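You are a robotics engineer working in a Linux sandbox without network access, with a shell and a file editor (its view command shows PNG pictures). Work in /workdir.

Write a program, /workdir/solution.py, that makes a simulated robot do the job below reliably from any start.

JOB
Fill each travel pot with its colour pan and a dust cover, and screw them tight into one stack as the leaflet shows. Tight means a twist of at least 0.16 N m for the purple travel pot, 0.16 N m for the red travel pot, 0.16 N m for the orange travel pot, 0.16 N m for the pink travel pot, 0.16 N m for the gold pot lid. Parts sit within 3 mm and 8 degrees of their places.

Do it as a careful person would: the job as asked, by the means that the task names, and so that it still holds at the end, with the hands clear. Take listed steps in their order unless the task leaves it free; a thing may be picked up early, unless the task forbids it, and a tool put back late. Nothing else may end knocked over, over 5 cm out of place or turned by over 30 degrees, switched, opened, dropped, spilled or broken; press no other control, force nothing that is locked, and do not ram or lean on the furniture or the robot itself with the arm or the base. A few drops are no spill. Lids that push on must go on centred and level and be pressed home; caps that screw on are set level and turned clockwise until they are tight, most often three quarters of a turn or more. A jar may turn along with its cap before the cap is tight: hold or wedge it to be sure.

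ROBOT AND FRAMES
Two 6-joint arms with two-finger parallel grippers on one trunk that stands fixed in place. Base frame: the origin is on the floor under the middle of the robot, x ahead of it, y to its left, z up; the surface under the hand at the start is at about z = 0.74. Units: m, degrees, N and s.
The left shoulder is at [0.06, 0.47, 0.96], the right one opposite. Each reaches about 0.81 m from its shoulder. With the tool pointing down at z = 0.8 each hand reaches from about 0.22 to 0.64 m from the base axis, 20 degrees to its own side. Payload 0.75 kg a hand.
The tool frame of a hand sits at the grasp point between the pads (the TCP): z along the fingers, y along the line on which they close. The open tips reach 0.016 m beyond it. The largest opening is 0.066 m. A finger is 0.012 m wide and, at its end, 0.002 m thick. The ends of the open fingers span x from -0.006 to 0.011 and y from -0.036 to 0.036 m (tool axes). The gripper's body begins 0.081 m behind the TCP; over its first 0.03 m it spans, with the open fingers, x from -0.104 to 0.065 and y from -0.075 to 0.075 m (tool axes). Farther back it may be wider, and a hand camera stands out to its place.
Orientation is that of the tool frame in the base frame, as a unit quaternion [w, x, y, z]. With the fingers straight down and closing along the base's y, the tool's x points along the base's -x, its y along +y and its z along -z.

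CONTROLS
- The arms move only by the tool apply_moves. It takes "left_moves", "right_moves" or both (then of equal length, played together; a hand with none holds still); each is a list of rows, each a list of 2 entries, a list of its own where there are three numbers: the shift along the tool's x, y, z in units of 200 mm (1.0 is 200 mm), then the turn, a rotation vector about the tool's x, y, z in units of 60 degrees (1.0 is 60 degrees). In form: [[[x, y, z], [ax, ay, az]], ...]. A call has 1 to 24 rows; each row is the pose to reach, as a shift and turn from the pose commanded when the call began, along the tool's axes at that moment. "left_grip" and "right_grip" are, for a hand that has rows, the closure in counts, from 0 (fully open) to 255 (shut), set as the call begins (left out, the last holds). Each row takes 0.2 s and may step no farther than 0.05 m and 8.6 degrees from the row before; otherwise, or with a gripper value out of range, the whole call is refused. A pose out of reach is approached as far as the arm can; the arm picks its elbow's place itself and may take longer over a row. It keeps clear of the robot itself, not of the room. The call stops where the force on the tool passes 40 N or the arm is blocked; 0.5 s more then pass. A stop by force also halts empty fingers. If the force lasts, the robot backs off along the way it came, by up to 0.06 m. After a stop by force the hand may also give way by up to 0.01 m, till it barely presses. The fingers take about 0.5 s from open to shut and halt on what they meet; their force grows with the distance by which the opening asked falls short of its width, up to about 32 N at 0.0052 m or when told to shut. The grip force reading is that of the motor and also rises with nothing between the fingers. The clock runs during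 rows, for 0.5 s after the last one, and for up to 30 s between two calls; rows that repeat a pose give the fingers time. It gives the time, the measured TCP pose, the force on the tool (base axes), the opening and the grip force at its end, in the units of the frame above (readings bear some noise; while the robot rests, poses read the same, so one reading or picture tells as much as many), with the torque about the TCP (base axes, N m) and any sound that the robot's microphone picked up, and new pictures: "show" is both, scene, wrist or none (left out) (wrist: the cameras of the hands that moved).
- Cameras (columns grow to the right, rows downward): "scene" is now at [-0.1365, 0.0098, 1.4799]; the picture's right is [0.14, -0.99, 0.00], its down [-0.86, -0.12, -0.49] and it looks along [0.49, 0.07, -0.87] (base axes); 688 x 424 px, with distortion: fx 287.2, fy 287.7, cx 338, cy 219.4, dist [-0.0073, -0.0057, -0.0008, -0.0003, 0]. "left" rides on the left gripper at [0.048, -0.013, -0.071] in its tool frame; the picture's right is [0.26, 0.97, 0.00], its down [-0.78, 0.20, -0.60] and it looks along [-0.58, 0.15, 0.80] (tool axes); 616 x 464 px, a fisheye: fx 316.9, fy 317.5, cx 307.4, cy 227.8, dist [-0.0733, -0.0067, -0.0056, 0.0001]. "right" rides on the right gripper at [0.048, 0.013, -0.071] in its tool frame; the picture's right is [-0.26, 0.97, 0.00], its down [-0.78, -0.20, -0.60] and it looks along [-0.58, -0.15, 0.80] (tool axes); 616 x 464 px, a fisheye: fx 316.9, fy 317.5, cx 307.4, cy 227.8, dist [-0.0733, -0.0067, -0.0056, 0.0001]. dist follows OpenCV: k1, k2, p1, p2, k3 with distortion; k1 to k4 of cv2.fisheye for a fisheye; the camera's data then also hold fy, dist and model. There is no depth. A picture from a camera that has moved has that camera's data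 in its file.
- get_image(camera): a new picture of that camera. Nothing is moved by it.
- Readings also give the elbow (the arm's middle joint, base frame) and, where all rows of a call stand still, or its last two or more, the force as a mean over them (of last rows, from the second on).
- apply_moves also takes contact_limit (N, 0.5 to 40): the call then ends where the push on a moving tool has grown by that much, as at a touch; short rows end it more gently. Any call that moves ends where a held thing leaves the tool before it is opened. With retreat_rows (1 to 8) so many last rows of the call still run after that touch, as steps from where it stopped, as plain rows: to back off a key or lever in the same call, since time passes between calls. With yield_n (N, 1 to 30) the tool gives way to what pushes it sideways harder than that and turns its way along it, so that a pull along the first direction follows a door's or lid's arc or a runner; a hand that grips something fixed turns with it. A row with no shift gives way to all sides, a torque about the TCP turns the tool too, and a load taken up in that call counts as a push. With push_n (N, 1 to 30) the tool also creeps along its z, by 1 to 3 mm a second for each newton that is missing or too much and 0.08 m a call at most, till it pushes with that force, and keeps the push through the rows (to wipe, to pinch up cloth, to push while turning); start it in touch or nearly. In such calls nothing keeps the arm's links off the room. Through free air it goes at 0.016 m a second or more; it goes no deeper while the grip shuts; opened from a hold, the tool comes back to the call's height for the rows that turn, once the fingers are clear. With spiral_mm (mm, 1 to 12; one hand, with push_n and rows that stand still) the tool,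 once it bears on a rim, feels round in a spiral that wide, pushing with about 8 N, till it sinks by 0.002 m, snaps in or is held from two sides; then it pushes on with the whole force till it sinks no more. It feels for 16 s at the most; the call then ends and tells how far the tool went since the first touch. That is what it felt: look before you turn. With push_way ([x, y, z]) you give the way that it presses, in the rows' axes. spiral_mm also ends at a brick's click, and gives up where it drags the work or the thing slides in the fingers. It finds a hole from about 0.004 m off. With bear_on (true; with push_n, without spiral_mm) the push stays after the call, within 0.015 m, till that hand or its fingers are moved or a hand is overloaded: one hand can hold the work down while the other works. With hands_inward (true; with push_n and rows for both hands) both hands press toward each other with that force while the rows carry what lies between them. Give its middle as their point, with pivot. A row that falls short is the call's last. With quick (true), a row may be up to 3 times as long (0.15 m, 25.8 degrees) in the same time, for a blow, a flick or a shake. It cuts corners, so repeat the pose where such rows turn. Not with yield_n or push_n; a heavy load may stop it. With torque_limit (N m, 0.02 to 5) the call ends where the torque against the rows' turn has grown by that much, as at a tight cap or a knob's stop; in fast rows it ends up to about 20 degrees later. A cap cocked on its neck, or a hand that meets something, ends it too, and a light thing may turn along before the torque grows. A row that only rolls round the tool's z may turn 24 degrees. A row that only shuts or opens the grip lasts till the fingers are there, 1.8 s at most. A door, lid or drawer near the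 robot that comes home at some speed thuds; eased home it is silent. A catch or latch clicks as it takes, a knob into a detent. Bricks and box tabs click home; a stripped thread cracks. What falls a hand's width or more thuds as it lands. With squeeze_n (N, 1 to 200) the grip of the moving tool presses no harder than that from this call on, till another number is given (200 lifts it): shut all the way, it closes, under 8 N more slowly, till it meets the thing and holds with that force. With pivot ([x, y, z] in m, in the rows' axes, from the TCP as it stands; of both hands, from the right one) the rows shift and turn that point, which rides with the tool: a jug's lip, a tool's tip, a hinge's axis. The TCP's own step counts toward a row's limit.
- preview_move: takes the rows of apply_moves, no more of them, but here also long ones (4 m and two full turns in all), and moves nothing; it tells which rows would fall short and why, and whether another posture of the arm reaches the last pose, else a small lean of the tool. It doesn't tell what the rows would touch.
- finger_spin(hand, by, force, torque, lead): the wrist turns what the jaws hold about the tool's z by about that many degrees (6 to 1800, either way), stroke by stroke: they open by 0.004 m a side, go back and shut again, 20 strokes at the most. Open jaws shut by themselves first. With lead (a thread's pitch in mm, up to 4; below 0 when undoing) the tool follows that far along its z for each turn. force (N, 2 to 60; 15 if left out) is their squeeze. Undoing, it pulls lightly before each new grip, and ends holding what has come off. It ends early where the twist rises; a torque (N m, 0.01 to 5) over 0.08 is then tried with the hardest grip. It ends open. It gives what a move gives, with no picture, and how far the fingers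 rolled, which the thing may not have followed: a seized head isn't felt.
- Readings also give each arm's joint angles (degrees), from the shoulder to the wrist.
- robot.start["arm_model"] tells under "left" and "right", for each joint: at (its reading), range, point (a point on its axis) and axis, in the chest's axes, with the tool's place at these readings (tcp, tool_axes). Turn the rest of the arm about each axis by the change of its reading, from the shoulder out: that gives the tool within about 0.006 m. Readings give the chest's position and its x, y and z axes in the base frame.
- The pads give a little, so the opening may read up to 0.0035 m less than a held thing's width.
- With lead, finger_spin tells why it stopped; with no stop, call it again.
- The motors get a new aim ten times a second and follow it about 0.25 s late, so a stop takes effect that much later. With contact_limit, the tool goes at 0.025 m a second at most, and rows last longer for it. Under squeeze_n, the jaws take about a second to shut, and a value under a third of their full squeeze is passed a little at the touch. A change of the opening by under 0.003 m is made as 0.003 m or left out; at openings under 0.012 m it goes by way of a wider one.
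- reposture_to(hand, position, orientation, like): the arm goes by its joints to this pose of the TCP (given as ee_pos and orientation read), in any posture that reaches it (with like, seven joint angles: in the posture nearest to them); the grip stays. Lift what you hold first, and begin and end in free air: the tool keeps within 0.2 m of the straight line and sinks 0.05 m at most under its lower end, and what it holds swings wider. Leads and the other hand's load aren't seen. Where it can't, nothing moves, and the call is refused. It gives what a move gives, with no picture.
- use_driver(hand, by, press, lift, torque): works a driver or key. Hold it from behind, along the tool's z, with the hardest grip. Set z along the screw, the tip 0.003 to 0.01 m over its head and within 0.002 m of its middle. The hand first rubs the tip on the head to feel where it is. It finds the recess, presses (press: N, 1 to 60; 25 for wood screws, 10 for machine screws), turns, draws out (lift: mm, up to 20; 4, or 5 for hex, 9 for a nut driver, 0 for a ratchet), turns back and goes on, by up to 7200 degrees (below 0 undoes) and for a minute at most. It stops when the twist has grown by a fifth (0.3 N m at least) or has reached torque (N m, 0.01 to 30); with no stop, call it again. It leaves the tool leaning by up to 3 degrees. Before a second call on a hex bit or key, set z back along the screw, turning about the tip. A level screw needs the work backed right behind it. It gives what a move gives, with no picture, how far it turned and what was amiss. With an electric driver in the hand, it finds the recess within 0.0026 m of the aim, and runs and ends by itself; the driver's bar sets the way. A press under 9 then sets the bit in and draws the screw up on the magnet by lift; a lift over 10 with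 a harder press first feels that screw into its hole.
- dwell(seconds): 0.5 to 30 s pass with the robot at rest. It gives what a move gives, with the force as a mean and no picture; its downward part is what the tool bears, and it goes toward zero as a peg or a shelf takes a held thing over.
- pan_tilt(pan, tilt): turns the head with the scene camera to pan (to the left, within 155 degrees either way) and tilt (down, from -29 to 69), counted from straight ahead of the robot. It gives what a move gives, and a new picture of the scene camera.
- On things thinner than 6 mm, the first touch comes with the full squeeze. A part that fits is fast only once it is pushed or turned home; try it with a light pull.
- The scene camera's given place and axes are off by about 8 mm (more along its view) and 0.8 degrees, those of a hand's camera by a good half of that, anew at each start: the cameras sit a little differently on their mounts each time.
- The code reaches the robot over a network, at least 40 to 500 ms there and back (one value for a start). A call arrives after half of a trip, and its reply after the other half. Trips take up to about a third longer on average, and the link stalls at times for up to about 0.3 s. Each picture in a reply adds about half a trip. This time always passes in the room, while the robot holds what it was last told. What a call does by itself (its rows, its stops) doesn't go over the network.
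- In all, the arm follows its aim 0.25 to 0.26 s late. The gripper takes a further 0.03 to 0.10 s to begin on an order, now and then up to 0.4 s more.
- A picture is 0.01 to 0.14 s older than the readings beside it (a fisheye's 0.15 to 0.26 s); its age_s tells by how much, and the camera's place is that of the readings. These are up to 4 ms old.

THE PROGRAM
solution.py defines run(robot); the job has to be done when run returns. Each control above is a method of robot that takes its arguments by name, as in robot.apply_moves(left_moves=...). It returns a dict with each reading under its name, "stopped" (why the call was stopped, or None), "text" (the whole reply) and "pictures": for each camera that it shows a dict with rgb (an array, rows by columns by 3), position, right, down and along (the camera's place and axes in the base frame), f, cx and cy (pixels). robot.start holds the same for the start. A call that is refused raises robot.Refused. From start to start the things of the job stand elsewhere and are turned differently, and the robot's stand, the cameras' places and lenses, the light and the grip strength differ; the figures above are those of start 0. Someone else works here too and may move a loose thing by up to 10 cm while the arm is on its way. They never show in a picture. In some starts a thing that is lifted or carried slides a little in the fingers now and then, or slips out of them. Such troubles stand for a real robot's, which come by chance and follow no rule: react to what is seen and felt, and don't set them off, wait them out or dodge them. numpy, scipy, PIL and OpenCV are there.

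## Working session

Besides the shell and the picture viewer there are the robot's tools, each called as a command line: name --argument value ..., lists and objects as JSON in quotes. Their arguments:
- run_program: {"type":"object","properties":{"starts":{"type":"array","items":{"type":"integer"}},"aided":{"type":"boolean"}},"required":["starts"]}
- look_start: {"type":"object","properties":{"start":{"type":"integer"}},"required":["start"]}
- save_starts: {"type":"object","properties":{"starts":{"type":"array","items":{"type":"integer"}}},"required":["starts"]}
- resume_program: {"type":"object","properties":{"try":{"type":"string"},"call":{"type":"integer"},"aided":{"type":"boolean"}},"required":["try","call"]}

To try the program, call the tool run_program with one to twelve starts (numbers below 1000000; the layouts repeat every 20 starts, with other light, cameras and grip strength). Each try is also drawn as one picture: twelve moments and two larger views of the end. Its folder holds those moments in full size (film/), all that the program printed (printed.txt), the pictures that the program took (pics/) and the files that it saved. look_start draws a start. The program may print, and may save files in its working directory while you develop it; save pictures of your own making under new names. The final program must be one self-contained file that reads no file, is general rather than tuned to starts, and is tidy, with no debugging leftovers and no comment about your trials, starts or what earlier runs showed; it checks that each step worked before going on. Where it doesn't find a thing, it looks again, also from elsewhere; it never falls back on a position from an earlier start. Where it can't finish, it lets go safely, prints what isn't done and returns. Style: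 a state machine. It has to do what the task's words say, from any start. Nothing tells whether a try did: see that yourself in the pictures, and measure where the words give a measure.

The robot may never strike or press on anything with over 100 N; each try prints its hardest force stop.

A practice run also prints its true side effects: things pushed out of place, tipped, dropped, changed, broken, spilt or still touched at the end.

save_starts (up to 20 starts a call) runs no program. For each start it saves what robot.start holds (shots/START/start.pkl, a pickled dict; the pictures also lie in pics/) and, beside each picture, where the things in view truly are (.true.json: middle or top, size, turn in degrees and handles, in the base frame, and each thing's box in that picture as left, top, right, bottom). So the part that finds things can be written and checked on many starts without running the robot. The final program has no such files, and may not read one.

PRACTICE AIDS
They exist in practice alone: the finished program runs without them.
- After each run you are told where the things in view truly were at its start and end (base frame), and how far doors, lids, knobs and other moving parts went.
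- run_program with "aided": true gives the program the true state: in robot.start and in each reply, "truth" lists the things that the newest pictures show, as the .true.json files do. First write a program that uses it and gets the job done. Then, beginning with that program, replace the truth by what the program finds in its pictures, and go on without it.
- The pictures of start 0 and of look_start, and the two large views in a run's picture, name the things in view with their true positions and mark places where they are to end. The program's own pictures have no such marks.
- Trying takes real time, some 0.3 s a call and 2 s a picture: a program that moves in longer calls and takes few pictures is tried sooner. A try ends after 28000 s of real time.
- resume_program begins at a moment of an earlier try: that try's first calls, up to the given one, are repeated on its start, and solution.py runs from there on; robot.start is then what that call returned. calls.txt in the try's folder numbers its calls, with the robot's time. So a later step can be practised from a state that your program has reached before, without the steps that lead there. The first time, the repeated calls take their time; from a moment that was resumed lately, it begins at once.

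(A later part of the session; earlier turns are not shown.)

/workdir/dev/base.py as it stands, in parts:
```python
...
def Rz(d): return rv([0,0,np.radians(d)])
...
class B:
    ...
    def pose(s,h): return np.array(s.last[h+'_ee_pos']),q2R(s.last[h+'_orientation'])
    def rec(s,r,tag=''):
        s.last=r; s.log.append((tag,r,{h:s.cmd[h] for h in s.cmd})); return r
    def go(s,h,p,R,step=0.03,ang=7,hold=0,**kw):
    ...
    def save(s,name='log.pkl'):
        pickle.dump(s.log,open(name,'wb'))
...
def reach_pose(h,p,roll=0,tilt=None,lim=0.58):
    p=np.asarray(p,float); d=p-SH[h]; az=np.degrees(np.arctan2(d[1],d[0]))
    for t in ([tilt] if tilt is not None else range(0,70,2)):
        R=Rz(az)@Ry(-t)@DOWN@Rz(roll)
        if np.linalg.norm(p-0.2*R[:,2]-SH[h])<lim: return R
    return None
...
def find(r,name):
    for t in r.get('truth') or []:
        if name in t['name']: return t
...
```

View /workdir/view/a.png

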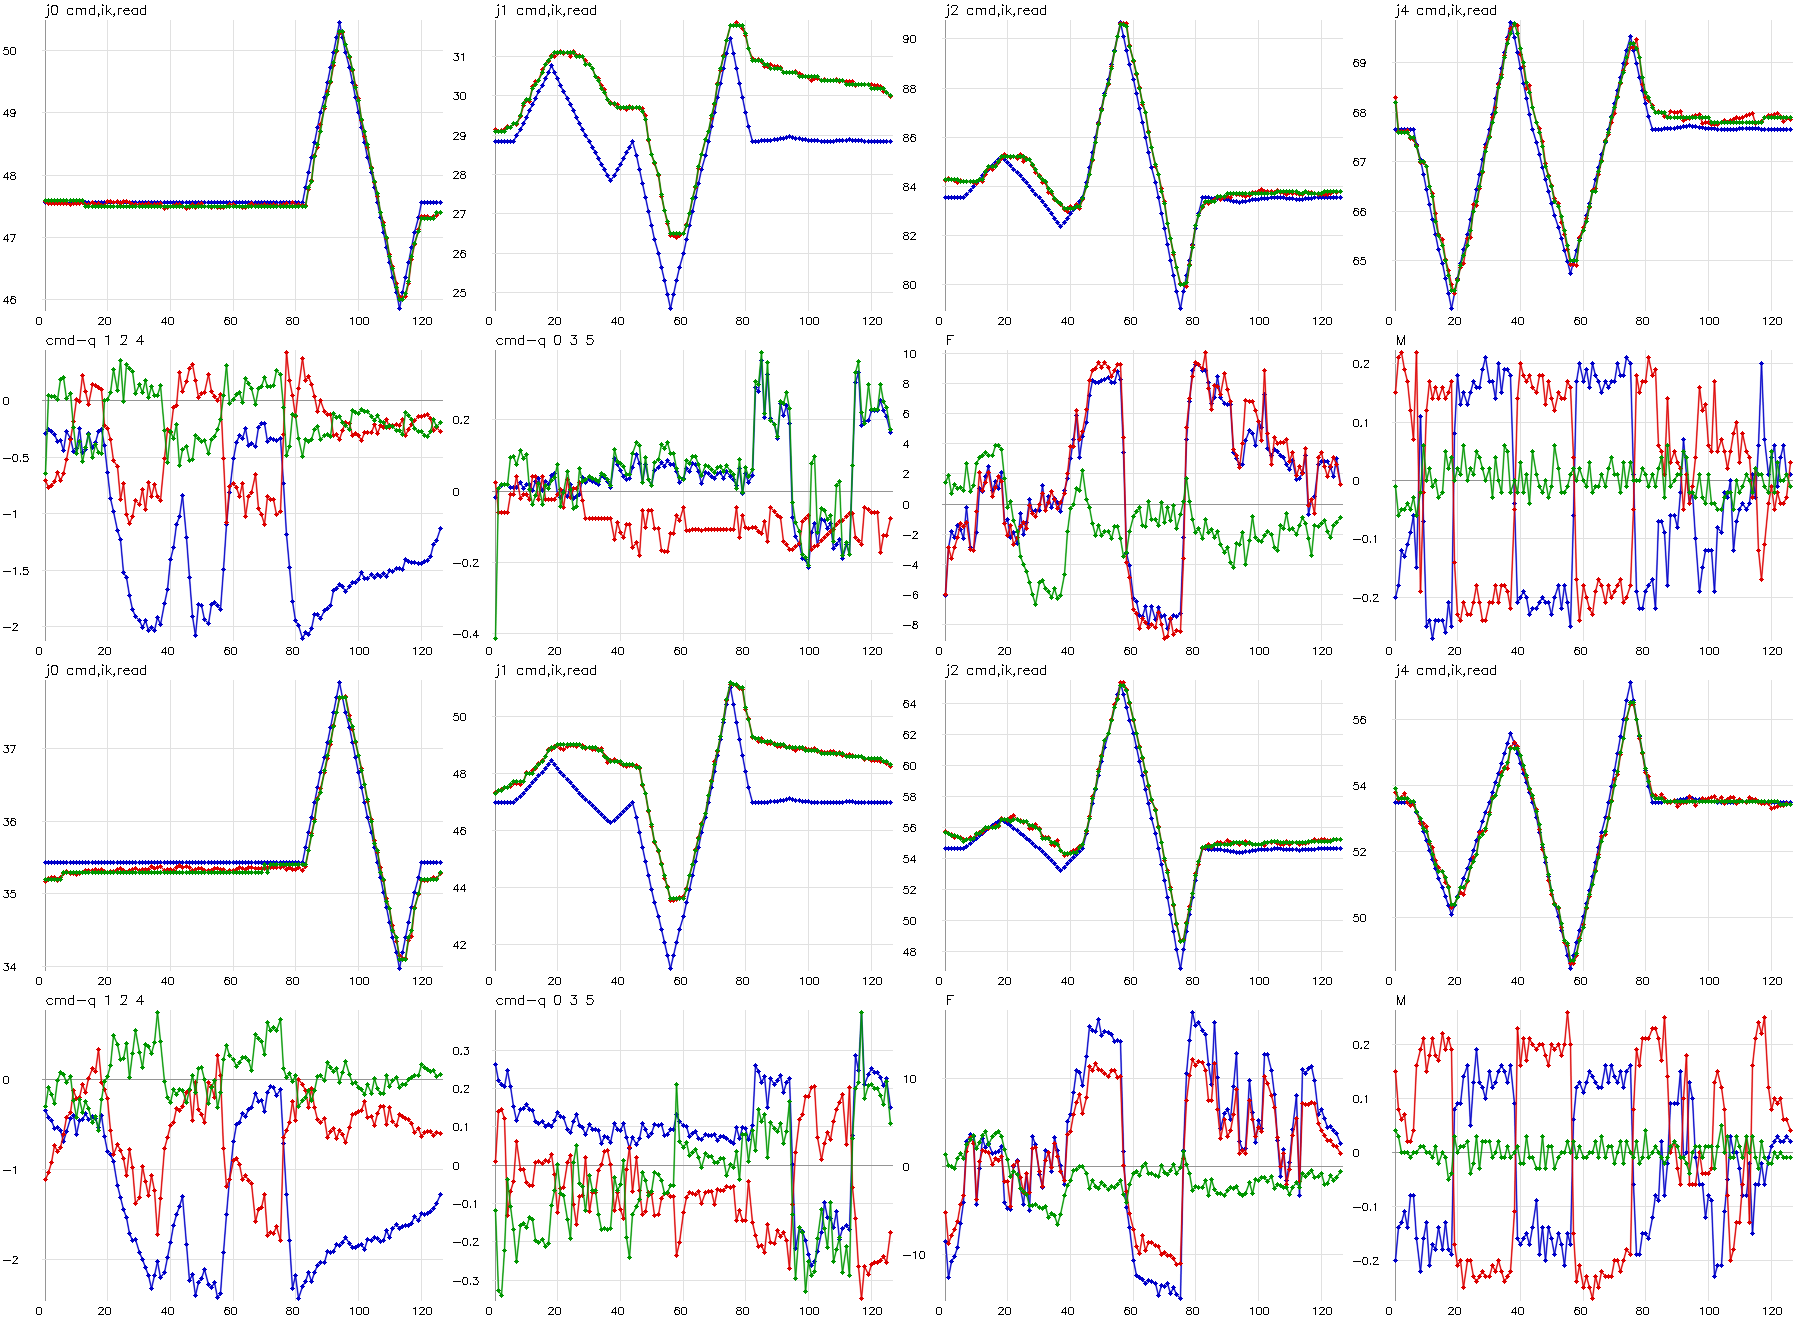

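```bash
cd /workdir; cat > dev/e4.py <<'E'
def run(robot):
    b=B(robot); h='right'; N=('purple travel','black balm')
    def turn(deg,n,dz=0,**kw):
        rows=[[[0,0,dz*(i+1)/n/0.2],[0,0,deg*(i+1)/n/60]] for i in range(n)]
        r=robot.apply_moves(right_moves=rows,**kw); b.rec(r); b.cmd[h]=b.pose(h); return r
    def rep(tag):
        r=b.last; P=find(r,N[0]);K=find(r,N[1])
        s=f"{tag} p {r[h+'_ee_pos']} F {r[h+'_wrist_force']} Mz {r[h+'_moment'][2]} q7 {r[h+'_joint angles'][6]} w {r[h+'_gripper_width']}"
        if P and K: s+=f" | {P['centre']} t{P['tilt']} {K['centre']} t{K['tilt']} yaw {P['yaw']} {K['yaw']} rel {(K['yaw']-P['yaw'])%360}"
        print(s,r['stopped'] or '',r.get('sound',''))
    for k in range(4):
        for i in range(3 if k==0 else 7):
            turn(45,6,show='wrist'); rep('turn')
        if k==3: break
        dz=(0.010,0.012,0.02)[k]
        turn(0,2,-dz if k==0 else -last); rep('up')
        turn(0,3,right_grip=0)
        turn(-160,10); turn(-155,10)
        turn(0,4,right_grip=255,show='wrist'); rep('shut')
        last=dz+0.004
        turn(0,3,last,show='wrist'); rep('press')
    b.save()
E
cat dev/base.py dev/e4.py > solution.py
```

```text
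(no output)
```

resume_program --try "runs/005_start1" --call 50 --aided true

```text
start 1: the program ran to its end; ended at 129 s after 42 calls; force stops 0; side effects: stack foot is still touched; stack purple is still touched; picture: runs/008_start1/film.png
truly, at the start (base frame, m): black balm pot middle [0.333, -0.113, 0.756], turned 122.0 degrees; purple colour pan middle [0.607, 0.036, 0.745], turned -15.0 degrees; dust cover middle [0.66, -0.095, 0.745], turned 35.0 degrees; red colour pan middle [0.345, 0.083, 0.745], turned -162.0 degrees; dust cover middle [0.568, -0.051, 0.745], turned -90.0 degrees; orange colour pan middle [0.552, -0.131, 0.745], turned -5.0 degrees; dust cover middle [0.376, -0.342, 0.745], turned -83.0 degrees; pink colour pan middle [0.454, -0.28, 0.745], turned 142.0 degrees; dust cover middle [0.344, -0.257, 0.745], turned 16.0 degrees; purple travel pot middle [0.475, -0.154, 0.756], turned -106.0 degrees; red travel pot middle [0.359, 0.001, 0.756], turned 175.0 degrees; orange travel pot middle [0.63, -0.19, 0.756], turned -85.0 degrees; pink travel pot middle [0.447, 0.068, 0.756], turned 173.0 degrees; gold pot lid middle [0.449, -0.073, 0.746], turned -124.0 degrees; micellar water bottle middle [0.378, -0.47, 0.791], turned -90.0 degrees; white bottle cap middle [0.448, -0.47, 0.749], turned -90.0 degrees
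truly, at the end (base frame, m): black balm pot middle [0.339, -0.101, 0.756], turned -77.0 degrees; purple colour pan middle [0.607, 0.036, 0.745], turned -15.0 degrees; dust cover middle [0.66, -0.095, 0.745], turned 35.0 degrees; red colour pan middle [0.345, 0.083, 0.745], turned -162.0 degrees; dust cover middle [0.568, -0.051, 0.745], turned -90.0 degrees; orange colour pan middle [0.552, -0.131, 0.745], turned -5.0 degrees; dust cover middle [0.376, -0.342, 0.745], turned -83.0 degrees; pink colour pan middle [0.454, -0.28, 0.745], turned 142.0 degrees; dust cover middle [0.344, -0.257, 0.745], turned 16.0 degrees; purple travel pot middle [0.34, -0.101, 0.781], turned -107.0 degrees; red travel pot middle [0.359, 0.001, 0.756], turned 175.0 degrees; orange travel pot middle [0.63, -0.19, 0.756], turned -85.0 degrees; pink travel pot middle [0.447, 0.068, 0.756], turned 173.0 degrees; gold pot lid middle [0.449, -0.073, 0.746], turned -124.0 degrees; micellar water bottle middle [0.378, -0.47, 0.791], turned -90.0 degrees; pink lip cream middle [0.513, 0.505, 0.773], turned -98.0 degrees
0.7869] F [-1.1, -1.5, 9.5] Mz 0.07 q7 -76.4 w 0.049 | [0.339, -0.11, 0.782] t2 [0.339, -0.109, 0.756] t2 yaw 74.0 97.0 rel 23.0  
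turn p [0.3412, -0.1128, 0.7865] F [0.3, -1.3, 9.9] Mz 0.12 q7 -31.3 w 0.049 | [0.338, -0.113, 0.781] t0 [0.338, -0.112, 0.756] t0 yaw 29.0 53.0 rel 24.0  
turn p [0.3424, -0.1118, 0.7871] F [2.1, 2.2, 11.7] Mz 0.09 q7 13.6 w 0.049 | [0.337, -0.11, 0.782] t3 [0.336, -0.109, 0.757] t3 yaw -16.0 11.0 rel 27.0  
turn p [0.3442, -0.1142, 0.7871] F [4.2, 2.9, 13.5] Mz 0.09 q7 58.7 w 0.0488 | [0.338, -0.11, 0.782] t4 [0.338, -0.108, 0.757] t4 yaw -60.0 -34.0 rel 26.0  
turn p [0.3436, -0.1147, 0.787] F [5.5, 2.2, 10.7] Mz 0.07 q7 103.6 w 0.0488 | [0.339, -0.108, 0.782] t4 [0.34, -0.107, 0.757] t4 yaw -106.0 -79.0 rel 27.0  
turn p [0.3432, -0.1153, 0.786] F [2.2, -2.4, 11.1] Mz 0.12 q7 148.7 w 0.0488 | [0.341, -0.107, 0.782] t2 [0.342, -0.107, 0.756] t2 yaw -151.0 -124.0 rel 27.0  
up p [0.3368, -0.1182, 0.786] F [5.5, 5.6, -0.8] Mz 0.04 q7 149.4 w 0.0488 | [0.335, -0.11, 0.782] t1 [0.335, -0.111, 0.756] t1 yaw -151.0 -124.0 rel 27.0  
shut p [0.3337, -0.1177, 0.7866] F [4.0, 5.5, -1.0] Mz 0.03 q7 -165.6 w 0.0492 | [0.335, -0.111, 0.781] t0 [0.335, -0.111, 0.756] t0 yaw -151.0 -124.0 rel 27.0  
press p [0.339, -0.1111, 0.7854] F [-5.0, -5.8, 22.8] Mz -0.05 q7 -165.5 w 0.0492 | [0.341, -0.104, 0.781] t0 [0.34, -0.104, 0.756] t0 yaw -151.0 -124.0 rel 27.0  
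turn p [0.345, -0.1099, 0.7851] F [1.6, 0.8, 15.9] Mz 0.09 q7 -121.3 w 0.0492 | [0.348, -0.106, 0.781] t1 [0.348, -0.106, 0.756] t1 yaw 165.0 -165.0 rel 30.0  
turn p [0.3477, -0.1123, 0.7848] F [0.1, -3.0, 17.2] Mz 0.21 q7 -76.7 w 0.0492 | [0.348, -0.112, 0.781] t0 [0.348, -0.112, 0.756] t0 yaw 119.0 149.0 rel 30.0  
turn p [0.344, -0.1093, 0.7845] F [1.1, 0.5, 15.5] Mz 0.17 q7 -31.7 w 0.049 | [0.341, -0.11, 0.781] t1 [0.341, -0.11, 0.756] t1 yaw 74.0 104.0 rel 30.0  
turn p [0.3442, -0.1101, 0.7833] F [0.7, -1.1, 14.5] Mz 0.13 q7 13.1 w 0.049 | [0.338, -0.109, 0.781] t1 [0.338, -0.109, 0.756] t1 yaw 29.0 59.0 rel 30.0  
turn p [0.347, -0.113, 0.7828] F [2.0, -1.8, 15.1] Mz 0.18 q7 58.2 w 0.049 | [0.34, -0.108, 0.782] t2 [0.34, -0.108, 0.756] t1 yaw -16.0 14.0 rel 30.0  
turn p [0.3465, -0.1135, 0.782] F [4.6, 2.0, 14.2] Mz 0.15 q7 103.5 w 0.049 | [0.341, -0.105, 0.781] t1 [0.342, -0.105, 0.756] t1 yaw -62.0 -32.0 rel 30.0  
turn p [0.3412, -0.1097, 0.7816] F [1.9, 2.4, 12.6] Mz 0.14 q7 148.6 w 0.0488 | [0.34, -0.101, 0.781] t1 [0.339, -0.101, 0.756] t1 yaw -107.0 -77.0 rel 30.0
```

```bash
cd /workdir; d=$(ls -d runs/*/ | tail -1); echo $d; cat $d/printed.txt | head -42 | cut -c1-330
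```

```text
runs/008_start1/
turn p [0.3378, -0.1141, 0.7921] F [-4.5, -6.0, 14.1] Mz 0.12 q7 58.8 w 0.0488 | [0.336, -0.11, 0.786] t2 [0.336, -0.109, 0.756] t2 yaw -150.0 119.0 rel 269.0  
turn p [0.3376, -0.1132, 0.7919] F [-0.9, -1.9, 11.5] Mz 0.08 q7 103.8 w 0.0488 | [0.336, -0.11, 0.785] t2 [0.336, -0.109, 0.756] t2 yaw 165.0 119.0 rel 314.0  
turn p [0.3386, -0.1133, 0.791] F [-2.8, -3.6, 8.7] Mz -0.06 q7 149.5 w 0.0488 | [0.336, -0.11, 0.784] t0 [0.336, -0.11, 0.756] t0 yaw 119.0 116.0 rel 357.0  
up p [0.3367, -0.1161, 0.7912] F [2.3, 4.1, -0.1] Mz 0.03 q7 149.7 w 0.0488 | [0.334, -0.113, 0.784] t0 [0.334, -0.113, 0.756] t0 yaw 119.0 116.0 rel 357.0  
shut p [0.3352, -0.1173, 0.7907] F [-0.1, 0.2, -0.1] Mz 0.06 q7 -165.4 w 0.049 | [0.335, -0.112, 0.784] t0 [0.335, -0.112, 0.756] t0 yaw 119.0 116.0 rel 357.0  
press p [0.3377, -0.1143, 0.7906] F [-1.3, -2.3, 15.3] Mz -0.03 q7 -165.4 w 0.049 | [0.337, -0.108, 0.784] t0 [0.337, -0.108, 0.756] t0 yaw 119.0 116.0 rel 357.0  
turn p [0.3392, -0.1119, 0.7907] F [-1.7, -2.6, 16.3] Mz 0.1 q7 -121.3 w 0.049 | [0.339, -0.108, 0.785] t2 [0.339, -0.107, 0.756] t2 yaw 75.0 112.0 rel 37.0  
turn p [0.3395, -0.1108, 0.7904] F [-0.7, -0.9, 11.9] Mz 0.1 q7 -75.9 w 0.049 | [0.339, -0.109, 0.784] t2 [0.339, -0.108, 0.756] t2 yaw 29.0 111.0 rel 82.0  
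turn p [0.3407, -0.1106, 0.7896] F [-1.9, -1.1, 13.6] Mz 0.11 q7 -31.3 w 0.0492 | [0.338, -0.109, 0.783] t1 [0.337, -0.109, 0.756] t1 yaw -16.0 112.0 rel 128.0  
turn p [0.3424, -0.1128, 0.7892] F [5.1, 4.4, 12.9] Mz -0.02 q7 14.2 w 0.049 | [0.338, -0.11, 0.784] t3 [0.337, -0.109, 0.757] t3 yaw -62.0 111.0 rel 173.0  
turn p [0.3435, -0.1143, 0.7891] F [3.6, 1.7, 13.2] Mz 0.08 q7 59.1 w 0.049 | [0.338, -0.11, 0.784] t4 [0.339, -0.108, 0.757] t4 yaw -107.0 106.0 rel 213.0  
turn p [0.3421, -0.1147, 0.7881] F [0.5, -0.1, 9.2] Mz 0.13 q7 104.2 w 0.0488 | [0.338, -0.109, 0.783] t3 [0.339, -0.108, 0.757] t3 yaw -152.0 105.0 rel 257.0  
turn p [0.3409, -0.1144, 0.7869] F [-1.4, -3.6, 8.9] Mz 0.11 q7 149.0 w 0.0488 | [0.339, -0.108, 0.782] t1 [0.339, -0.107, 0.756] t1 yaw 163.0 104.0 rel 301.0  
up p [0.3365, -0.1175, 0.7871] F [5.2, 5.9, 1.0] Mz -0.02 q7 149.6 w 0.0488 | [0.335, -0.111, 0.782] t1 [0.334, -0.111, 0.756] t1 yaw 162.0 104.0 rel 302.0  
shut p [0.3342, -0.1181, 0.7876] F [2.0, 2.0, 0.7] Mz -0.01 q7 -165.1 w 0.049 | [0.335, -0.112, 0.782] t0 [0.335, -0.112, 0.756] t0 yaw 163.0 104.0 rel 301.0  
press p [0.3375, -0.1139, 0.7872] F [-3.0, -4.1, 16.2] Mz -0.07 q7 -165.0 w 0.049 | [0.338, -0.108, 0.782] t0 [0.338, -0.108, 0.756] t0 yaw 163.0 104.0 rel 301.0  
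turn p [0.3384, -0.1112, 0.7871] F [1.4, 1.5, 13.6] Mz 0.09 q7 -121.3 w 0.049 | [0.34, -0.108, 0.782] t2 [0.34, -0.107, 0.756] t2 yaw 119.0 101.0 rel 342.0  
turn p [0.3392, -0.111, 0.7869] F [-1.1, -1.5, 9.5] Mz 0.07 q7 -76.4 w 0.049 | [0.339, -0.11, 0.782] t2 [0.339, -0.109, 0.756] t2 yaw 74.0 97.0 rel 23.0  
turn p [0.3412, -0.1128, 0.7865] F [0.3, -1.3, 9.9] Mz 0.12 q7 -31.3 w 0.049 | [0.338, -0.113, 0.781] t0 [0.338, -0.112, 0.756] t0 yaw 29.0 53.0 rel 24.0  
turn p [0.3424, -0.1118, 0.7871] F [2.1, 2.2, 11.7] Mz 0.09 q7 13.6 w 0.049 | [0.337, -0.11, 0.782] t3 [0.336, -0.109, 0.757] t3 yaw -16.0 11.0 rel 27.0  
turn p [0.3442, -0.1142, 0.7871] F [4.2, 2.9, 13.5] Mz 0.09 q7 58.7 w 0.0488 | [0.338, -0.11, 0.782] t4 [0.338, -0.108, 0.757] t4 yaw -60.0 -34.0 rel 26.0  
turn p [0.3436, -0.1147, 0.787] F [5.5, 2.2, 10.7] Mz 0.07 q7 103.6 w 0.0488 | [0.339, -0.108, 0.782] t4 [0.34, -0.107, 0.757] t4 yaw -106.0 -79.0 rel 27.0  
turn p [0.3432, -0.1153, 0.786] F [2.2, -2.4, 11.1] Mz 0.12 q7 148.7 w 0.0488 | [0.341, -0.107, 0.782] t2 [0.342, -0.107, 0.756] t2 yaw -151.0 -124.0 rel 27.0  
up p [0.3368, -0.1182, 0.786] F [5.5, 5.6, -0.8] Mz 0.04 q7 149.4 w 0.0488 | [0.335, -0.11, 0.782] t1 [0.335, -0.111, 0.756] t1 yaw -151.0 -124.0 rel 27.0  
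shut p [0.3337, -0.1177, 0.7866] F [4.0, 5.5, -1.0] Mz 0.03 q7 -165.6 w 0.0492 | [0.335, -0.111, 0.781] t0 [0.335, -0.111, 0.756] t0 yaw -151.0 -124.0 rel 27.0  
press p [0.339, -0.1111, 0.7854] F [-5.0, -5.8, 22.8] Mz -0.05 q7 -165.5 w 0.0492 | [0.341, -0.104, 0.781] t0 [0.34, -0.104, 0.756] t0 yaw -151.0 -124.0 rel 27.0  
turn p [0.345, -0.1099, 0.7851] F [1.6, 0.8, 15.9] Mz 0.09 q7 -121.3 w 0.0492 | [0.348, -0.106, 0.781] t1 [0.348, -0.106, 0.756] t1 yaw 165.0 -165.0 rel 30.0  
turn p [0.3477, -0.1123, 0.7848] F [0.1, -3.0, 17.2] Mz 0.21 q7 -76.7 w 0.0492 | [0.348, -0.112, 0.781] t0 [0.348, -0.112, 0.756] t0 yaw 119.0 149.0 rel 30.0  
turn p [0.344, -0.1093, 0.7845] F [1.1, 0.5, 15.5] Mz 0.17 q7 -31.7 w 0.049 | [0.341, -0.11, 0.781] t1 [0.341, -0.11, 0.756] t1 yaw 74.0 104.0 rel 30.0  
turn p [0.3442, -0.1101, 0.7833] F [0.7, -1.1, 14.5] Mz 0.13 q7 13.1 w 0.049 | [0.338, -0.109, 0.781] t1 [0.338, -0.109, 0.756] t1 yaw 29.0 59.0 rel 30.0  
turn p [0.347, -0.113, 0.7828] F [2.0, -1.8, 15.1] Mz 0.18 q7 58.2 w 0.049 | [0.34, -0.108, 0.782] t2 [0.34, -0.108, 0.756] t1 yaw -16.0 14.0 rel 30.0  
turn p [0.3465, -0.1135, 0.782] F [4.6, 2.0, 14.2] Mz 0.15 q7 103.5 w 0.049 | [0.341, -0.105, 0.781] t1 [0.342, -0.105, 0.756] t1 yaw -62.0 -32.0 rel 30.0  
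turn p [0.3412, -0.1097, 0.7816] F [1.9, 2.4, 12.6] Mz 0.14 q7 148.6 w 0.0488 | [0.34, -0.101, 0.781] t1 [0.339, -0.101, 0.756] t1 yaw -107.0 -77.0 rel 30.0  
```

```bash
cd /workdir; cat > dev/e6.py <<'E'
def run(robot):
    b=B(robot)
    T=robot.start['truth']
    park={'left':[0.25,0.40,1.02],'right':[0.25,-0.40,1.02]}
    for h in park: b.go(h,park[h],reach_pose(h,park[h]))
    r=robot.pan_tilt(pan=0,tilt=50); b.rec(r,'scene')
    for h,sg in (('right',-1),('left',1)):
        p=np.array([0.42,sg*0.07,0.89]); R=reach_pose(h,p,0,0,0.6)
        b.go(h,p,R,hold=2)
        for g in (64,128,192,255,0):
            b.go(h,p,R,hold=5,show='wrist',**{h+'_grip':g}); b.log[-1]=('finger',)+b.log[-1][1:]
            print(h,g,b.last[h+'_gripper_width'],b.last[h+'_finger_force'])
        for roll in (-160,-100,-40,40,100,160):
            b.go(h,p,R@Rz(roll/2)) if roll==-160 else None
            b.go(h,p,R@Rz(roll),hold=2,show='wrist'); b.log[-1]=('roll',)+b.log[-1][1:]
        b.go(h,p,R@Rz(60))
        for p,t in (([0.34,sg*0.02,0.85],0),([0.50,sg*0.12,0.85],0),([0.52,0,0.86],30),([0.40,sg*0.05,0.95],55)):
            b.go(h,p,reach_pose(h,p,0,t,0.61),hold=2,show='wrist'); b.log[-1]=('pose',)+b.log[-1][1:]
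        b.go(h,park[h],reach_pose(h,park[h]))
    b.save()
E
cat dev/base.py dev/e6.py > solution.py
```

```text
(no output)
```

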